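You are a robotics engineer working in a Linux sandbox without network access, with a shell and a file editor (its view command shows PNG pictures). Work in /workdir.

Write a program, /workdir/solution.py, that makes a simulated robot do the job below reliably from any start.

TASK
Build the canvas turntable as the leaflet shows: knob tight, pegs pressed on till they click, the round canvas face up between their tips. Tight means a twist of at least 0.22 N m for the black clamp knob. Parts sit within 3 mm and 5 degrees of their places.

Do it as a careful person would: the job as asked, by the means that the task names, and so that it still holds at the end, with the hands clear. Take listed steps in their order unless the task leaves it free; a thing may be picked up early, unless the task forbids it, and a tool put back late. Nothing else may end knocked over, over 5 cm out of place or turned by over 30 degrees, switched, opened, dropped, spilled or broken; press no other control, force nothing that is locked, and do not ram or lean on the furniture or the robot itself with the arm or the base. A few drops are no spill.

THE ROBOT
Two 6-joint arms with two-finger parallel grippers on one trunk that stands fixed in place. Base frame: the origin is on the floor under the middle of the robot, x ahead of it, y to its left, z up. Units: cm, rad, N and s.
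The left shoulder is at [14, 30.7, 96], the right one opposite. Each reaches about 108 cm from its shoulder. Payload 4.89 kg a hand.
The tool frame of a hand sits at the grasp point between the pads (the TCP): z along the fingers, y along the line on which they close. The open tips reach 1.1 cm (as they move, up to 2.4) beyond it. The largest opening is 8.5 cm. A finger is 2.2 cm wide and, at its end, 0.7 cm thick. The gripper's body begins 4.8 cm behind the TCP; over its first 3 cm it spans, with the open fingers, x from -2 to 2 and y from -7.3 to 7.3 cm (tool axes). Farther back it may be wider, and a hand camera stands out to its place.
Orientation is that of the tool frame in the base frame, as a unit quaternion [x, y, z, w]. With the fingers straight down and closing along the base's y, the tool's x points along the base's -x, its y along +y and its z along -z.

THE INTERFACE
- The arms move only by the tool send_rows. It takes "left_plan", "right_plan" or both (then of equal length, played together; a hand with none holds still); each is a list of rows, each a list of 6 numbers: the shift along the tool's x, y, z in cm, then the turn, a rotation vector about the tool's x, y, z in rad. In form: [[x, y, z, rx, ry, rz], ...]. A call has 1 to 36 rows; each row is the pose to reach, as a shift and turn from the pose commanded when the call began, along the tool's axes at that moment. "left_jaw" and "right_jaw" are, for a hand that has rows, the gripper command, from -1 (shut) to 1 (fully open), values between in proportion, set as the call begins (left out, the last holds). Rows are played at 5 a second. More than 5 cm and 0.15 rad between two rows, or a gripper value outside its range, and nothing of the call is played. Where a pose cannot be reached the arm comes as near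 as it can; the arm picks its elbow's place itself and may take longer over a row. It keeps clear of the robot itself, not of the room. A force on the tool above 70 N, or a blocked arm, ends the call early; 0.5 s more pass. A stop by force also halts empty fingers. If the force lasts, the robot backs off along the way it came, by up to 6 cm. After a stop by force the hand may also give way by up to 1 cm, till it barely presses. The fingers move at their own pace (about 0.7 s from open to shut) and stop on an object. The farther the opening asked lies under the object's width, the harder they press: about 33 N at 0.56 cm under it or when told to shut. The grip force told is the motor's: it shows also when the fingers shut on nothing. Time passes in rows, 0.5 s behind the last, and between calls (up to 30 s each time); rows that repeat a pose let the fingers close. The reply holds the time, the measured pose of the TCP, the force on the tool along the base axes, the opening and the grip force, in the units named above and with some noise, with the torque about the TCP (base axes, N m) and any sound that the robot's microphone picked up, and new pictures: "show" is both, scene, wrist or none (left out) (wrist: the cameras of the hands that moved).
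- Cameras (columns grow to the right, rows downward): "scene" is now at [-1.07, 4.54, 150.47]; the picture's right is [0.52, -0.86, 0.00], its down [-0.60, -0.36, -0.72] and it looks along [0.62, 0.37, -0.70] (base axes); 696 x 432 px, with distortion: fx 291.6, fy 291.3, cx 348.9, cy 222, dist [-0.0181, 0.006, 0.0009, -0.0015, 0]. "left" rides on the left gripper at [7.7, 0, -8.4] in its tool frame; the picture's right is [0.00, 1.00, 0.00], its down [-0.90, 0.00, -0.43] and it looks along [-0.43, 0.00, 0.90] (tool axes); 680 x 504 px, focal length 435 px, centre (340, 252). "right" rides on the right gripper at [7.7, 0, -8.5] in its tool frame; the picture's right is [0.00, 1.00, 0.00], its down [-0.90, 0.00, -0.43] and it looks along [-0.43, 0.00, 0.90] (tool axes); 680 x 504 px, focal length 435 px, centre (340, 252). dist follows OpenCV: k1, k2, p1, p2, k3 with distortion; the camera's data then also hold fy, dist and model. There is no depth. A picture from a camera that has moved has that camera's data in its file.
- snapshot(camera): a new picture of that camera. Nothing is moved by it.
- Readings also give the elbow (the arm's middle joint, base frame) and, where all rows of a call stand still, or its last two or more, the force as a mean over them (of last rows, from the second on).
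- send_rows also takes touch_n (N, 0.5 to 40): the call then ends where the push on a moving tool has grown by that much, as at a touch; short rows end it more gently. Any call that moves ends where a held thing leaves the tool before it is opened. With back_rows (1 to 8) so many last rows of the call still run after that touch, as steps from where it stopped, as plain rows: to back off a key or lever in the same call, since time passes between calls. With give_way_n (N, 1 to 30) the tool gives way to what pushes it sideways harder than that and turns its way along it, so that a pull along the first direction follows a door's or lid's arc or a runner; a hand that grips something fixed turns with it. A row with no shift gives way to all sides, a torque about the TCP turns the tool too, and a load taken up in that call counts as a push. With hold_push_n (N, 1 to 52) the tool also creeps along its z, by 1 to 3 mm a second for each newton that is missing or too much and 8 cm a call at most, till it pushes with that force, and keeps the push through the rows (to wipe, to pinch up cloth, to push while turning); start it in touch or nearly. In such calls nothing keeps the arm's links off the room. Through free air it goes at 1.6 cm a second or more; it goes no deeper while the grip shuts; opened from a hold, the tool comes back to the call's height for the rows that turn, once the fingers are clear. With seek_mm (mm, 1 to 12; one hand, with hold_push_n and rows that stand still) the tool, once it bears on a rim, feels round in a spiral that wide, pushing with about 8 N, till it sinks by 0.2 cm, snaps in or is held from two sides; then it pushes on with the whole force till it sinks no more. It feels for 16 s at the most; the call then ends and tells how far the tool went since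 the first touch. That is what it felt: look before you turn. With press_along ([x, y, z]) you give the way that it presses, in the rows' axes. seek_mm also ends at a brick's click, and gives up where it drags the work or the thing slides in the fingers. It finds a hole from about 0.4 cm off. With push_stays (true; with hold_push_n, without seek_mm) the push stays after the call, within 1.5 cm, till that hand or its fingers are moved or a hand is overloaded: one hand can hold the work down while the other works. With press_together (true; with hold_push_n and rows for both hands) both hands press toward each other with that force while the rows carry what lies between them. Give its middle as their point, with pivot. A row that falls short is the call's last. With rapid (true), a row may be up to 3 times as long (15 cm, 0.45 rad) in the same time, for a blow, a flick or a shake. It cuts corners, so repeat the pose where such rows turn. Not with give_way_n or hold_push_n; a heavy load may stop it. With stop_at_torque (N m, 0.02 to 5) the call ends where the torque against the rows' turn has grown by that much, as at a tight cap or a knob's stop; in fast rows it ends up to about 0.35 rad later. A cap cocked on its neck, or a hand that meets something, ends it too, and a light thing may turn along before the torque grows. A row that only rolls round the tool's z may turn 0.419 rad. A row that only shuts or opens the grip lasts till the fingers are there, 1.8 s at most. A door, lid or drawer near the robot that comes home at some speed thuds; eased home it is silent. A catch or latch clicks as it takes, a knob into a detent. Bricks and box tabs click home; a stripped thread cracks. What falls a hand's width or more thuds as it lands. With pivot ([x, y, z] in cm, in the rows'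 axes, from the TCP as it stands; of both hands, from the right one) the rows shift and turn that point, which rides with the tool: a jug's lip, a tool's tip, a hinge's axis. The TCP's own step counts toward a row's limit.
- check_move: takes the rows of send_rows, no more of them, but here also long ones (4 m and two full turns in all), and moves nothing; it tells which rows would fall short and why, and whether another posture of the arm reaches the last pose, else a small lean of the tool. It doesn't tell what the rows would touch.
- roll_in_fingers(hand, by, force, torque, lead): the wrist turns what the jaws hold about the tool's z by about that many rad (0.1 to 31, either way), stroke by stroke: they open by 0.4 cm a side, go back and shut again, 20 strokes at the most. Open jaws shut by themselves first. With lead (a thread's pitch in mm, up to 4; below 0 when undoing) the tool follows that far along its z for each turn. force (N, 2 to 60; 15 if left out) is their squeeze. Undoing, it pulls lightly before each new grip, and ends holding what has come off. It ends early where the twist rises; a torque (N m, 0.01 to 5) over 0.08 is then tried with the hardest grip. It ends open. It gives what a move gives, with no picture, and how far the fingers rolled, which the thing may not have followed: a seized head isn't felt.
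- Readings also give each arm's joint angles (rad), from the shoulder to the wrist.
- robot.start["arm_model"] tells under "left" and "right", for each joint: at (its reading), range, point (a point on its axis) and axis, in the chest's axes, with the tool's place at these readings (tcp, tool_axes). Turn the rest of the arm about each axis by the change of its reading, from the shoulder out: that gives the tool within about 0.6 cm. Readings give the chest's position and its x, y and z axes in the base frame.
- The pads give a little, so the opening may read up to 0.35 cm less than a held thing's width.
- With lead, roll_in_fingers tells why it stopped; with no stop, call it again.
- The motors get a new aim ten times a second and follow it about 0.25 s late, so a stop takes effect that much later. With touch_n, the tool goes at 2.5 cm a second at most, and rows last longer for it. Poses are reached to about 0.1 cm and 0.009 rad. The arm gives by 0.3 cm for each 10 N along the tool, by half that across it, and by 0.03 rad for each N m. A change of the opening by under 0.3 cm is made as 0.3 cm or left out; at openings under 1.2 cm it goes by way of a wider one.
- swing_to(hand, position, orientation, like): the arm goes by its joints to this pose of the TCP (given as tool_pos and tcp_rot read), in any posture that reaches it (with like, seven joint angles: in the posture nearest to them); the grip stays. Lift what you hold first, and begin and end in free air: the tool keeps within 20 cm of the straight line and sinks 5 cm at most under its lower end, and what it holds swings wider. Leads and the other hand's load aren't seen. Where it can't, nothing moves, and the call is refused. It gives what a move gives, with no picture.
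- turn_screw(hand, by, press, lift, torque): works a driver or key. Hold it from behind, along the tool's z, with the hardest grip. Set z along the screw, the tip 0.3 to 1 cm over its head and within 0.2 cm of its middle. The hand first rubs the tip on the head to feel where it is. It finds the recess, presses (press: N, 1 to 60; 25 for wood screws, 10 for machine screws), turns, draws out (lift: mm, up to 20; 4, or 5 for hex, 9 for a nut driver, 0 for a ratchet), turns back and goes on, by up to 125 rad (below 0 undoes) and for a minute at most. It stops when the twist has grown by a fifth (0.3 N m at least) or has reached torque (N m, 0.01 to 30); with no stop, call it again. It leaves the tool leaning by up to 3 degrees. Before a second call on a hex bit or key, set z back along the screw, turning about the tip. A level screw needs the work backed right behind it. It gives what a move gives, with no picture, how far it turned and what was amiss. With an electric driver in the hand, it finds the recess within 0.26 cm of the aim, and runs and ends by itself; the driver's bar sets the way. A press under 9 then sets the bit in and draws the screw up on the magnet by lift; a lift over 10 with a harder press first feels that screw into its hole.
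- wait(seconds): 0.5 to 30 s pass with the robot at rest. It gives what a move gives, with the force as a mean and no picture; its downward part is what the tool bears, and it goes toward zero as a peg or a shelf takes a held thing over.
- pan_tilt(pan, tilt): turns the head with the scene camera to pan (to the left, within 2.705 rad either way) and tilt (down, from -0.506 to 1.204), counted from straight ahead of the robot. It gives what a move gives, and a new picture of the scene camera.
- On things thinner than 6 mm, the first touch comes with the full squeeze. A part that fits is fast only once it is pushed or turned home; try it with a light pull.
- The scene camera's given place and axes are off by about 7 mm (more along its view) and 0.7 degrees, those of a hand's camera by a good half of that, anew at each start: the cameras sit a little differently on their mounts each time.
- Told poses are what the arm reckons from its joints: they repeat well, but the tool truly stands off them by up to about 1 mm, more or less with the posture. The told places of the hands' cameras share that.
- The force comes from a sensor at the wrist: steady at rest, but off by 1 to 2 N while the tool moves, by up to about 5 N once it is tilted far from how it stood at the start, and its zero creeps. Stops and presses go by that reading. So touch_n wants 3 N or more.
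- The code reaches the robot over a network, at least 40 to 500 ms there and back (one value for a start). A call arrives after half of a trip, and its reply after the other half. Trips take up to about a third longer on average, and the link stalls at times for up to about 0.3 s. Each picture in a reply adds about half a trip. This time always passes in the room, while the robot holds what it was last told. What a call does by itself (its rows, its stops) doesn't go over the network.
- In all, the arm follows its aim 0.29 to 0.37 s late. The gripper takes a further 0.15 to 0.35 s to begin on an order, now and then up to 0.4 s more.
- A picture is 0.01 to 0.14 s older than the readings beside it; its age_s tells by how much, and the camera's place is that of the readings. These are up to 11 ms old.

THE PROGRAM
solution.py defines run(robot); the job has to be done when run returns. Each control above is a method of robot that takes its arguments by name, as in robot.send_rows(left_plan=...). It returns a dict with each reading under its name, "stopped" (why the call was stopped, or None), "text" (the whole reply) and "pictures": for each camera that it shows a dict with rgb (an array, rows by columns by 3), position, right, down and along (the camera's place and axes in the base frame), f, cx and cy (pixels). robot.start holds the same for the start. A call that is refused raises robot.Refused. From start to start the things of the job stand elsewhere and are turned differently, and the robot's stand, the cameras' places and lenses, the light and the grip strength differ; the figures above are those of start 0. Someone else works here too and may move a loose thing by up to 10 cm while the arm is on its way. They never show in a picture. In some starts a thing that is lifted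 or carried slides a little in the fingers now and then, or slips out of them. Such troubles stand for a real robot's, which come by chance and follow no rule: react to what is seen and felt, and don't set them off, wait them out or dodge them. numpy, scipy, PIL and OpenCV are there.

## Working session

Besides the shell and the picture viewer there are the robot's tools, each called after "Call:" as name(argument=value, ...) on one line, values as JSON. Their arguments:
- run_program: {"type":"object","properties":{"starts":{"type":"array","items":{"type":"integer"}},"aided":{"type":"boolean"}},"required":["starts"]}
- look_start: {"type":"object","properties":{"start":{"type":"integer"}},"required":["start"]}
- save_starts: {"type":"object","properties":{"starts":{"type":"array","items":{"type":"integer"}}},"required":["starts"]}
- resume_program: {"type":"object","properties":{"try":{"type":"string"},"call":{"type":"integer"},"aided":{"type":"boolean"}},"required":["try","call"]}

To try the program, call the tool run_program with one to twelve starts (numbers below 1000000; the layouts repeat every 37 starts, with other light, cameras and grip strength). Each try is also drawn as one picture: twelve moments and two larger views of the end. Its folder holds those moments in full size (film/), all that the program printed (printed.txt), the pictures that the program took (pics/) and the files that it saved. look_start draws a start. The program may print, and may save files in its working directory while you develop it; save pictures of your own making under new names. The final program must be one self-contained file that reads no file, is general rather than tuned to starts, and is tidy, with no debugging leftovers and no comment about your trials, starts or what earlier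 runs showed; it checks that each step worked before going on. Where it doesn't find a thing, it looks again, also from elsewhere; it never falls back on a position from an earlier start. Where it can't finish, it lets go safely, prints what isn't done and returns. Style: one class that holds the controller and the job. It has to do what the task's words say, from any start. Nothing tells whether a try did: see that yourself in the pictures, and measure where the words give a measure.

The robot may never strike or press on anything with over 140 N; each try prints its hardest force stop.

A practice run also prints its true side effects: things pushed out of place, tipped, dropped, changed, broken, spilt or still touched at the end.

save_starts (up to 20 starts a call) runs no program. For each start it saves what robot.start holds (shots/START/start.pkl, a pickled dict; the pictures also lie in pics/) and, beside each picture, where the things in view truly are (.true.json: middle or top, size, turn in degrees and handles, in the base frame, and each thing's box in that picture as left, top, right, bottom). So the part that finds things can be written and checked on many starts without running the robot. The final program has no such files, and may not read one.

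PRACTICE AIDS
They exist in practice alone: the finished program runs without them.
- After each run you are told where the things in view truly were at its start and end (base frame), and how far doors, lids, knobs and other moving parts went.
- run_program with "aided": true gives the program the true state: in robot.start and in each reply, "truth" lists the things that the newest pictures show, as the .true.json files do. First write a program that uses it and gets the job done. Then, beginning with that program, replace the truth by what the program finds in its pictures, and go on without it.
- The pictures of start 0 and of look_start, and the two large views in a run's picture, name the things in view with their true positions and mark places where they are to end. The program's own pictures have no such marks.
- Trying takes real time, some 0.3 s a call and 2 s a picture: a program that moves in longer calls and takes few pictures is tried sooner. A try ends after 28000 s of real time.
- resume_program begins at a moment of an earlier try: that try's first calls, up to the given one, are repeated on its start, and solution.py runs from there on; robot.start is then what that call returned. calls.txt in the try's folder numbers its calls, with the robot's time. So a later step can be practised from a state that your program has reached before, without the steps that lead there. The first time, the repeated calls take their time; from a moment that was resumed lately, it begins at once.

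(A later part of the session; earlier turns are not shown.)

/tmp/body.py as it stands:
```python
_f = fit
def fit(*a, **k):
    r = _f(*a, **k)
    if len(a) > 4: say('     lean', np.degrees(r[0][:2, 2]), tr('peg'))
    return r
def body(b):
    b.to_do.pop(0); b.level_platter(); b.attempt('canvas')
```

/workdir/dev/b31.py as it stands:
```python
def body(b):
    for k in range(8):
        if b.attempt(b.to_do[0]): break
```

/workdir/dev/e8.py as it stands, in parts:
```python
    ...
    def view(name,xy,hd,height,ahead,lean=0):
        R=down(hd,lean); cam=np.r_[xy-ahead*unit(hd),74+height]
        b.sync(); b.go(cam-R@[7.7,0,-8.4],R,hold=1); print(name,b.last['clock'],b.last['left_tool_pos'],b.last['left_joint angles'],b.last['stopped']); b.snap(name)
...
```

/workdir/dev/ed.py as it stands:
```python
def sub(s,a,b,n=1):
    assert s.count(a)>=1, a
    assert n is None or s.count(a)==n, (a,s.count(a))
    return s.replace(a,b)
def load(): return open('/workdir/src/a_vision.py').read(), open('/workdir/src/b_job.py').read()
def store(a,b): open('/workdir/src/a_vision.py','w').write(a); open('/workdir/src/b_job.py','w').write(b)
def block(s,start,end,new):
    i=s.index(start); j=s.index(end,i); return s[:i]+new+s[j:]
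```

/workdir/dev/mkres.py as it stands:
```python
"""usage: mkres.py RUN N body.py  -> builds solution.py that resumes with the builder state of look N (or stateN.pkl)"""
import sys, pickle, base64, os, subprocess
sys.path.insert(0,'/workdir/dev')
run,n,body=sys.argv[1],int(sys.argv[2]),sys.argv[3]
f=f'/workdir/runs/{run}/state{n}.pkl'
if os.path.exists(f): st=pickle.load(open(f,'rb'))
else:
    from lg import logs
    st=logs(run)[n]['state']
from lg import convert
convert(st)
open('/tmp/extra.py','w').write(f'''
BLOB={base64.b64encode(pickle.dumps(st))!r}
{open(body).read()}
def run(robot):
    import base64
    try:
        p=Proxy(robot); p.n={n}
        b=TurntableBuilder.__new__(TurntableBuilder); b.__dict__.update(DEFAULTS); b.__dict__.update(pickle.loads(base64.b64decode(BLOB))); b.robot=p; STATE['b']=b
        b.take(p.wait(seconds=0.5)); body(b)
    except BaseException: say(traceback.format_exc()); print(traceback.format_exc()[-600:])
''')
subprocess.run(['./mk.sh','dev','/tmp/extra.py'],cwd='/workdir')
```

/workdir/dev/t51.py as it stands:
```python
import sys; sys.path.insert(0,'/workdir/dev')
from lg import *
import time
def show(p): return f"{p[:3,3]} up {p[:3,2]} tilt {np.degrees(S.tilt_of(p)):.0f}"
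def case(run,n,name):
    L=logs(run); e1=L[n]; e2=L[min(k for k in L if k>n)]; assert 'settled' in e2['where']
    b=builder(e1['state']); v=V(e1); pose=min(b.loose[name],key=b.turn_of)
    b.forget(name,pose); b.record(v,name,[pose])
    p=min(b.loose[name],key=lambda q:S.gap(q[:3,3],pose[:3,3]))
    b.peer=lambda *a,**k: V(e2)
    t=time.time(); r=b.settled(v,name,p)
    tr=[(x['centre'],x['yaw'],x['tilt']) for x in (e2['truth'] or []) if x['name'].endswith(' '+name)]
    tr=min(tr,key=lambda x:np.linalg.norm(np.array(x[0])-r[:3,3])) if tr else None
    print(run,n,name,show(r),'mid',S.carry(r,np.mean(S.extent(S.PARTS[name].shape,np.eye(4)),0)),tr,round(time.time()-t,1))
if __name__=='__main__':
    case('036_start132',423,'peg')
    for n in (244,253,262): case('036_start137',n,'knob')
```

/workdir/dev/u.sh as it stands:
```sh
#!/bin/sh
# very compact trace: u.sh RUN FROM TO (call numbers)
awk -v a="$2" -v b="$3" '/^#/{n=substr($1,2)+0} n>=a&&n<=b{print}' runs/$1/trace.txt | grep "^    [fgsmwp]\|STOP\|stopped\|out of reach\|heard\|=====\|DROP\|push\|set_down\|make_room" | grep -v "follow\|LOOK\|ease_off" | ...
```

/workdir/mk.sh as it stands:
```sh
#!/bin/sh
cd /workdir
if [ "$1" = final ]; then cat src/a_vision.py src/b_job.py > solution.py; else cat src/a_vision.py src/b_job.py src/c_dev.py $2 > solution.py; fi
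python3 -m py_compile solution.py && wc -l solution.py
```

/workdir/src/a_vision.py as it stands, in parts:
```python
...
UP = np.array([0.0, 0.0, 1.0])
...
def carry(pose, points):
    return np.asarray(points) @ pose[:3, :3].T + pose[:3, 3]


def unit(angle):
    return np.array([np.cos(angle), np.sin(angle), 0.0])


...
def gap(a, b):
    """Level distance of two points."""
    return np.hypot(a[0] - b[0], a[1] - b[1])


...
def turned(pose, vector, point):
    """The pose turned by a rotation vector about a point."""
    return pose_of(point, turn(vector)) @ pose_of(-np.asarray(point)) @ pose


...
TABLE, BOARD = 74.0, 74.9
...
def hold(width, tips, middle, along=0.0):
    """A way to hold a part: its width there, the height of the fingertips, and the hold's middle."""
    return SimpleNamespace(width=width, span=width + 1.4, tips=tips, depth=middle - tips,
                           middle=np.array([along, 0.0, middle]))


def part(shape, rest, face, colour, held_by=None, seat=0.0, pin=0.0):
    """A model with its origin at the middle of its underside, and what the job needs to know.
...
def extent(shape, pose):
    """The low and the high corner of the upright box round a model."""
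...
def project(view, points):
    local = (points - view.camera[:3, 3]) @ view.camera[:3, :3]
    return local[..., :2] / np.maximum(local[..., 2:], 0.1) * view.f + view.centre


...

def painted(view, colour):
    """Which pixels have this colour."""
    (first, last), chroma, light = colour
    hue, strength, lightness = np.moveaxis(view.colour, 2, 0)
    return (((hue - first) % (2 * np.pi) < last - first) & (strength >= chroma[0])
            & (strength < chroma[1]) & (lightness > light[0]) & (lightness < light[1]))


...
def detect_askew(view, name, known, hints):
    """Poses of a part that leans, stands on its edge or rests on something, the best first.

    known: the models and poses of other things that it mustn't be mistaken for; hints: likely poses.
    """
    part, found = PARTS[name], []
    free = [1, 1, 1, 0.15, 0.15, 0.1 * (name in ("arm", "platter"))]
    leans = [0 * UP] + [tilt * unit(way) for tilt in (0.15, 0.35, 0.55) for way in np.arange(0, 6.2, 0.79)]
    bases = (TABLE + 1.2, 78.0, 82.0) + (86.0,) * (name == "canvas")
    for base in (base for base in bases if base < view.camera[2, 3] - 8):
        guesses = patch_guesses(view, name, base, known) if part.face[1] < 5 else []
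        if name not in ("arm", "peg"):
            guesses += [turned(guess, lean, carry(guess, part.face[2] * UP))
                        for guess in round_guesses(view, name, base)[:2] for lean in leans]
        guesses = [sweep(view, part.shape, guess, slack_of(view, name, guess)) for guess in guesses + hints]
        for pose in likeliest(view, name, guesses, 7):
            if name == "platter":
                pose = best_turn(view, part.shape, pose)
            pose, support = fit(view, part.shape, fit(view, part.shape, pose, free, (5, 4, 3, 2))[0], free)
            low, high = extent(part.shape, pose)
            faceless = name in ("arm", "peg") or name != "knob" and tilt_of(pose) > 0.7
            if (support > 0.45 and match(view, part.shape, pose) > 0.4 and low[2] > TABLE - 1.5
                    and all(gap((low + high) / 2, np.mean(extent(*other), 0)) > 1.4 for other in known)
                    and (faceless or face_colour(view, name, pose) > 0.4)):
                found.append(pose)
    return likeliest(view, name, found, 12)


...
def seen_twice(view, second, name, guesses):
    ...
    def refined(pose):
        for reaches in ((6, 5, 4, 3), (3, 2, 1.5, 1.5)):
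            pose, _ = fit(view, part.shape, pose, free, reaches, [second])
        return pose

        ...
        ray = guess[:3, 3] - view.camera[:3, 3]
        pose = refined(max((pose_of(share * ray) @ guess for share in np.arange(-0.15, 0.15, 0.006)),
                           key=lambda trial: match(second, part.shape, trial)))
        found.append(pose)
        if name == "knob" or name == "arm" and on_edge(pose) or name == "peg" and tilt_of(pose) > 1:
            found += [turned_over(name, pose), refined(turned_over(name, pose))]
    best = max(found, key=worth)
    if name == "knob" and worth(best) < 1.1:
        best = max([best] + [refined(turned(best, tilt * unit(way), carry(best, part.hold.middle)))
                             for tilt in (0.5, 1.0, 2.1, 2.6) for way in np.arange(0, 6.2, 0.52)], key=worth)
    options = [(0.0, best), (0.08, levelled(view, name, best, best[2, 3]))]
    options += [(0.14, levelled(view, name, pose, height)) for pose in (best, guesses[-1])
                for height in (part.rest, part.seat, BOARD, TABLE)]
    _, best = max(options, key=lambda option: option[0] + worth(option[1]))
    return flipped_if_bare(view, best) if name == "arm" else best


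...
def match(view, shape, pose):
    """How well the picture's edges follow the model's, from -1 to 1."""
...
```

View /workdir/v.png

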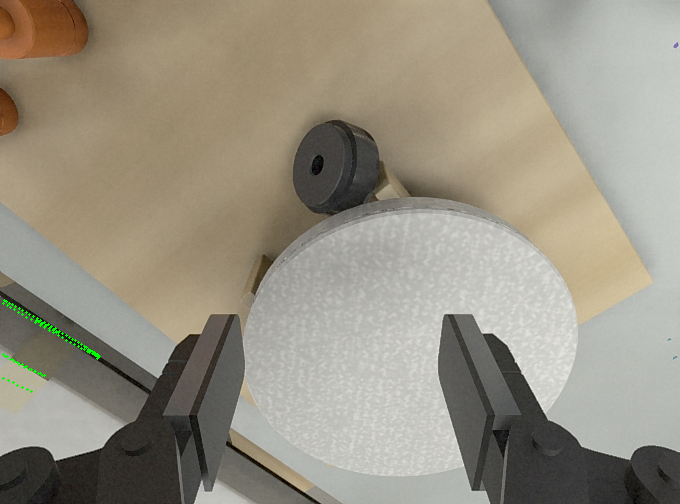

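```bash
cd /workdir/dev; cat > e49.py <<'E'
from ed import *
a,b=load()
a=sub(a,'''        best = max([best] + [refined(turned(best, tilt * unit(way), carry(best, part.hold.middle)))
                             for tilt in (0.5, 1.0, 2.1, 2.6) for way in np.arange(0, 6.2, 0.52)], key=worth)
''','''        leans = [tilt * unit(way) for tilt in (0.4, 0.7, 1.0, 2.1, 2.4, 2.7) for way in np.arange(0, 6.2, 0.52)]
        best = max([best] + [refined(turned(best, lean, carry(best, 0.9 * UP))) for lean in leans], key=worth)
''')
a=sub(a,'''            if (support > 0.45 and match(view, part.shape, pose) > 0.4 and low[2] > TABLE - 1.5
''','''            if (support > 0.45 and match(view, part.shape, pose) > 0.4 and low[2] > TABLE - 1.5
                    and (np.abs(project(view, (low + high) / 2) - view.centre) < view.centre - 25).all()
''')
store(a,b)
E
python3 e49.py; cd ..; python3 dev/t51.py; grep -n "LOOK\|find (\|=====" runs/036_start141/trace.txt | awk -F'[#: @]' '1' | sed -n '/ring@/,+12p' | cut -c1-140
```

```text
036_start132 423 peg [66.71 26.43 76.16] up [-0.02  1.   -0.04] tilt 92 mid [66.67 28.28 76.09] ([66.6, 28.7, 76.1], -178.0, 90) 5.6
036_start137 244 knob [78.96 29.5  77.59] up [ 0.33  0.77 -0.55] tilt 123 mid [79.26 30.19 77.1 ] ([79.3, 30.2, 77.1], -15.0, 124) 9.4
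036_start137 253 knob [79.01 29.51 77.59] up [ 0.32  0.78 -0.54] tilt 122 mid [79.29 30.22 77.1 ] ([79.3, 30.2, 77.1], -15.0, 124) 17.4
036_start137 262 knob [83.05 20.7  83.12] up [ 0.5  -0.5   0.71] tilt 45 mid [83.5  20.25 83.76] ([79.3, 30.2, 77.1], -15.0, 124) 16.7
85:===== bearing@61
87:#63 LOOK peer<find<grasp
88:    find (platter) -> P[50.82 73.69 75.7 ] yaw21.9 tilt0.0 sup [0.1  0.05 0.08 0.8 ] ([50.8, 73.7, 78.7], -23.0, 0)
90:#65 LOOK grasp<add<attempt
95:#69 LOOK add<attempt
98:#71 LOOK look_at_turntable<thread<add
103:#73 LOOK thread<add<attempt
109:#77 LOOK seated<add<attempt
112:===== platter@77
114:#79 LOOK peer<find<grasp
115:    find (arm) -> P[42.32 57.89 75.7 ] yaw46.9 tilt0.0 sup [0.41 0.46 0.45 0.82] ([43.0, 58.5, 76.6], 47.0, 0)
117:#81 LOOK grasp<add<attempt
122:#85 LOOK add<attempt
270:===== ring@174
272:#176 LOOK peer<find<grasp
273:    find (knob) -> P[84.18 20.53 74.9 ] yaw0.0 tilt0.0 sup [0.2  0.18 0.77 0.82] ([84.2, 20.5, 75.8], -51.0, 0)
275:#178 LOOK grasp<add<attempt
278:#180 LOOK look_at_turntable<attempt
280:===== knob FAILED@180
282:#182 LOOK peer<find<grasp
284:#184 LOOK peer<find<grasp
286:#186 LOOK peer<settled<find
287:    find (knob) -> P[88.72 25.05 74.9 ] yaw0.0 tilt0.0 sup [0.84 0.11 0.84 0.43] ([88.8, 25.0, 75.8], -52.0, 0)
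289:#188 LOOK grasp<add<attempt
292:#190 LOOK look_at_turntable<attempt
294:===== knob FAILED@190
```

```bash
cd /workdir/dev; cat > e50.py <<'E'
from ed import *
a,b=load()
a=sub(a,'''                    and (np.abs(project(view, (low + high) / 2) - view.centre) < view.centre - 25).all()
                    and all(gap((low + high) / 2, np.mean(extent(*other), 0)) > 1.4 for other in known)
''','''                    and well_inside(view, (low + high) / 2)
                    and all(gap((low + high) / 2, np.mean(extent(*other), 0)) > 1.4 for other in known)
''')
a=sub(a,'''def painted(''','''def well_inside(view, point):
    """Whether the picture takes in a small part's width round a point."""
    border = 2 * view.f / np.linalg.norm(point - view.camera[:3, 3])
    return (np.abs(project(view, point) - view.centre) < view.centre - border).all()


def painted(''')
store(a,b)
E
python3 e50.py; cd ..; python3 dev/t51.py; python3 dev/mkres.py 036_start141 180 dev/b31.py
```

```text
036_start132 423 peg [66.71 26.43 76.16] up [-0.02  1.   -0.04] tilt 92 mid [66.67 28.28 76.09] ([66.6, 28.7, 76.1], -178.0, 90) 5.4
036_start137 244 knob [78.96 29.5  77.59] up [ 0.33  0.77 -0.55] tilt 123 mid [79.26 30.19 77.1 ] ([79.3, 30.2, 77.1], -15.0, 124) 9.8
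036_start137 253 knob [79.01 29.51 77.59] up [ 0.32  0.78 -0.54] tilt 122 mid [79.29 30.22 77.1 ] ([79.3, 30.2, 77.1], -15.0, 124) 18.2
036_start137 262 knob [78.98 29.53 77.61] up [ 0.31  0.79 -0.53] tilt 122 mid [79.26 30.24 77.13] ([79.3, 30.2, 77.1], -15.0, 124) 18.7
2012 solution.py
```

Call:
resume_program(try="036_start141", call=180, aided=true)

```text
start 141: the program ran to its end; ended at 510 s after 64 calls; force stops 0; side effects: none; picture: runs/037_start141/film.png
truly, at the start (base frame, cm): turntable foot middle [59.8, 49.8, 77.2], turned -58.0 degrees; bronze thrust washer middle [41.2, 81.4, 75.9], turned -43.0 degrees; ball bearing middle [73.8, 33.3, 75.4], turned -51.0 degrees; aluminium platter middle [50.8, 73.7, 78.7], turned -23.0 degrees; purple turntable arm middle [31.1, 69.6, 76.6], turned 47.0 degrees; purple turntable arm middle [35.1, 65.9, 76.6], turned -133.0 degrees; purple turntable arm middle [39.0, 62.2, 76.6], turned -133.0 degrees; purple turntable arm middle [43.0, 58.5, 76.6], turned 47.0 degrees; yellow clamp ring middle [78.7, 27.3, 75.5], turned -51.0 degrees; round blank canvas middle [89.5, 34.6, 79.7], turned -51.0 degrees; black clamp knob middle [84.2, 20.5, 75.8], turned -51.0 degrees; orange canvas peg middle [68.5, 27.8, 77.2], turned -51.0 degrees; orange canvas peg middle [72.0, 23.7, 77.2], turned -51.0 degrees; orange canvas peg middle [75.4, 19.5, 77.2], turned -51.0 degrees; orange canvas peg middle [78.8, 15.3, 77.2], turned -51.0 degrees; arm board middle [42.8, 70.3, 75.4], turned -43.0 degrees
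truly, at the end (base frame, cm): turntable foot middle [59.8, 49.8, 77.2], turned -58.0 degrees; aluminium platter middle [59.8, 49.7, 81.4], turned -33.0 degrees; purple turntable arm middle [64.6, 46.6, 82.1], turned -34.0 degrees; purple turntable arm middle [55.1, 52.9, 82.1], turned 147.0 degrees; purple turntable arm middle [56.8, 45.0, 82.1], turned -120.0 degrees; purple turntable arm middle [62.9, 54.5, 82.1], turned 56.0 degrees; yellow clamp ring middle [59.8, 49.7, 82.6], turned -39.0 degrees; round blank canvas middle [89.5, 34.7, 79.7], turned -50.0 degrees; black clamp knob middle [59.8, 49.7, 84.1], turned 38.0 degrees; orange canvas peg middle [68.5, 27.8, 77.2], turned -51.0 degrees; orange canvas peg middle [72.0, 23.7, 77.2], turned -51.0 degrees; orange canvas peg middle [75.4, 19.5, 77.2], turned -51.0 degrees; orange canvas peg middle [78.8, 15.3, 77.2], turned -51.0 degrees; arm board middle [42.8, 70.3, 75.4], turned -43.0 degrees; turntable leaflet middle [91.0, 68.4, 87.3], turned -37.0 degrees; canvas board middle [83.7, 29.8, 76.4], turned -51.0 degrees
knob@244
```

```bash
cd /workdir; sh dev/u.sh 037_start141 180 200; python3 dev/mkres.py 036_start137 240 dev/b31.py
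```

```text
 find (knob) -> P[88.75 25.06 74.9 ] yaw0.0 tilt0.0 ([88.8, 25.0, 75.8], -52.0, 0)
 grasp (knob) -> True 
 measure_grip (~) -> True grip [-0.01 -0. 2.66] tilt [-0. -0.] at [88.79 25. 78.89] true ([88.8, 25.0, 79.8], -51.0, 0)
 measure_grip (~) -> True grip [-0.02 0.01 2.66] tilt [0. 0.] at [62.31 50.47 92.1 ] true ([62.3, 50.5, 93.0], 56.0, 0)
 measure_grip (~) -> True grip [-0.03 0.01 2.66] tilt [0. 0.] at [59.73 49.78 84.96] true ([59.7, 49.7, 85.9], 56.0, 0)
#198 thread n14 {'touch_n': 4} l[59.73, 49.78, 86.62] F[0.8, 0.2, 0.2] w4.07 STOP: 
 work_down (knob) -> True 83.96
2012 solution.py
```

Call:
resume_program(try="036_start137", call=240, aided=true)

```text
start 137: the program ran to its end; ended at 852 s after 135 calls; force stops 0; side effects: none; picture: runs/038_start137/film.png
truly, at the start (base frame, cm): turntable foot middle [64.4, 47.1, 77.2], turned -46.0 degrees; bronze thrust washer middle [41.1, 82.1, 75.9], turned -42.0 degrees; ball bearing middle [71.8, 32.1, 75.4], turned -49.0 degrees; aluminium platter middle [50.9, 74.6, 78.7], turned -22.0 degrees; purple turntable arm middle [31.2, 70.1, 76.6], turned 48.0 degrees; purple turntable arm middle [35.2, 66.5, 76.6], turned -132.0 degrees; purple turntable arm middle [39.2, 62.9, 76.6], turned -132.0 degrees; purple turntable arm middle [43.3, 59.3, 76.6], turned 48.0 degrees; yellow clamp ring middle [76.9, 26.2, 75.5], turned -49.0 degrees; round blank canvas middle [87.5, 33.9, 79.7], turned -49.0 degrees; black clamp knob middle [82.6, 19.7, 75.8], turned -49.0 degrees; orange canvas peg middle [66.7, 26.5, 77.2], turned -49.0 degrees; orange canvas peg middle [70.3, 22.4, 77.2], turned -49.0 degrees; orange canvas peg middle [73.8, 18.3, 77.2], turned -49.0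 degrees; orange canvas peg middle [77.4, 14.3, 77.2], turned -49.0 degrees; arm board middle [42.9, 71.0, 75.4], turned -42.0 degrees
truly, at the end (base frame, cm): turntable foot middle [64.4, 47.1, 77.2], turned -46.0 degrees; aluminium platter middle [64.4, 47.1, 81.4], turned -40.0 degrees; purple turntable arm middle [68.8, 43.5, 82.1], turned -41.0 degrees; purple turntable arm middle [60.0, 50.7, 82.1], turned 141.0 degrees; purple turntable arm middle [60.8, 42.7, 82.1], turned -127.0 degrees; purple turntable arm middle [68.0, 51.5, 82.1], turned 51.0 degrees; yellow clamp ring middle [64.4, 47.1, 82.6], turned -56.0 degrees; round blank canvas middle [87.5, 33.9, 79.7], turned -48.0 degrees; black clamp knob middle [64.4, 47.1, 84.1], turned -54.0 degrees; orange canvas peg middle [66.7, 26.5, 77.2], turned -49.0 degrees; orange canvas peg middle [70.3, 22.4, 77.2], turned -49.0 degrees; orange canvas peg middle [73.7, 18.2, 77.2], turned -49.0 degrees; orange canvas peg middle [77.4, 14.3, 77.2], turned -49.0 degrees; canvas board middle [81.8, 29.0, 76.4], turned -49.0 degrees; turntable leaflet middle [80.9, 74.2, 87.3], turned -45.0 degrees; arm board middle [42.9, 71.0, 75.4], turned -42.0 degrees
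truly, parts that move: berry bottle lid turns from 0 (shut) to 150 (open) degrees: 0 at the start, 0 to 0 on the way, 0 at the end; violet bottle lid turns from 0 (shut) to 150 (open) degrees: 0 at the start, 0 to 0 on the way, 0 at the end
knob FAILED@260 knob FAILED@266 knob FAILED@284 knob FAILED@298 knob FAILED@316 knob@375
```

```bash
cd /workdir; sh dev/u.sh 038_start137 240 330 | cut -c1-130 | head -50; ./mk.sh final; awk 'length>112' solution.py; cp -r src bak/src39; cp solution.py bak/solution39.py
```

```text
 find (knob) -> P[79.69 31.11 76.08] yaw-136.3 tilt38.9 ([79.3, 30.2, 77.1], -15.0, 124)
 grasp (knob) -> True 
 measure_grip (~) -> False grip [-0.06 -0.01 2.73] tilt [1. 0.4] at [78.55 28.8 79.17] true ([78.2, 27.9, 80.2], -15.0, 123)
#255 travel<set_down<add n30 l[82.66, 19.68, 80.61] F[-0.5, 0.2, 0.3] w4.28
#256 move<set_down<add n14 {'touch_n': 4} l[82.62, 19.73, 77.69] F[-0.3, -0.6, 0.6] w4.28 STOP: 
#257 set_opening<release<set_down n1 {'left_jaw': 0.29} l[82.62, 19.73, 77.71] F[-0.2, -0.3, 0.9] w5.57
#258 move<set_down<add n6 l[82.71, 19.65, 82.78] F[-0.3, -0.1, 0.1] w5.57
 set_down () -> None 
===== knob FAILED@260
 find (knob) -> P[82.54 19.76 74.9 ] yaw0.0 tilt0.0 ([82.6, 19.7, 75.8], 101.0, 180)
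 grasp (knob) -> False 
===== knob FAILED@266
 find (knob) -> P[82.61 19.74 76.76] yaw0.0 tilt1.6 ([82.6, 19.7, 75.8], 101.0, 180)
 grasp (knob) -> True 
 measure_grip (~) -> True grip [-0.4 0. 1.21] tilt [35.9 0.2] at [80.33 19.1 79.9 ] true ([80.3, 19.1, 79.0], 101.0, 180)
#278 CHECK can_reach<first_in_reach<set_down every row is in reach
#279 travel<set_down<add n36 l[70.89, 30.71, 81.01] F[-1.8, -0.7, -0.1] w4.17
#280 move<set_down<add n14 {'touch_n': 4} l[70.88, 30.67, 78.08] F[-1.8, -0.7, 1.5] w4.17 STOP: 
#281 set_opening<release<set_down n1 {'left_jaw': 0.29} l[70.89, 30.68, 78.08] F[-1.4, -0.5, 0.9] w5.57
#282 move<set_down<add n6 l[68.99, 27.32, 81.16] F[-1.6, -0.2, 0.6] w5.57
 set_down () -> None 
===== knob FAILED@284
 find (knob) -> P[71.17 31.41 76.99] yaw5.9 tilt89.5 ([71.6, 32.2, 77.0], -29.0, 90)
 make_room (knob P[71.17 31.41 76.99] yaw5.9 tilt89.5) -> False 
#293 travel<grasp<add n16 {'touch_n': 9, 'left_jaw': 0.11} l[74.53, 37.34, 81.12] F[0.0, 1.8, 1.1] w4.76 STOP: 
 grasp (knob) -> False 
===== knob FAILED@298
 find (knob) -> P[71.16 31.38 77. ] yaw-61.0 tilt89.6 ([71.6, 32.2, 77.0], -29.0, 90)
 grasp (knob) -> True 
 measure_grip (~) -> True grip [-0.98 0. 2.12] tilt [47.9 -0.5] at [72.2 33.17 80.35] true ([72.6, 34.0, 80.3], -29.0, 90)
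#310 CHECK can_reach<first_in_reach<set_down every row is in reach
#311 travel<set_down<add n25 l[81.74, 18.83, 79.78] F[-1.5, -0.8, 0.4] w4.17
#312 move<set_down<add n14 {'touch_n': 4} l[81.81, 18.87, 77.35] F[-1.5, -0.9, 1.2] w4.17 STOP: 
#313 set_opening<release<set_down n1 {'left_jaw': 0.29} l[81.79, 18.87, 77.35] F[-1.5, -0.6, 0.4] w5.57
#314 move<set_down<add n6 l[78.84, 15.86, 80.1] F[-1.0, -0.2, 0.2] w5.57
 set_down () -> None 
===== knob FAILED@316
 find (knob) -> P[82.62 19.73 74.9 ] yaw0.0 tilt0.0 ([82.6, 19.7, 75.8], -40.0, 0)
 grasp (knob) -> True 
 measure_grip (~) -> True grip [0.03 0. 2.67] tilt [-0.2 -0.2] at [82.64 19.72 78.92] true ([82.6, 19.7, 79.8], -40.0, 0)
 measure_grip (~) -> True grip [0.03 0. 2.67] tilt [-0.2 -0.2] at [66.98 47.44 92.07] true ([66.9, 47.4, 93.0], -56.0, 0)
 measure_grip (~) -> True grip [ 0.03 -0. 2.67] tilt [-0.2 -0.2] at [64.37 47.07 85.02] true ([64.3, 47.1, 85.9], -56.0, 0)
1900 solution.py
```

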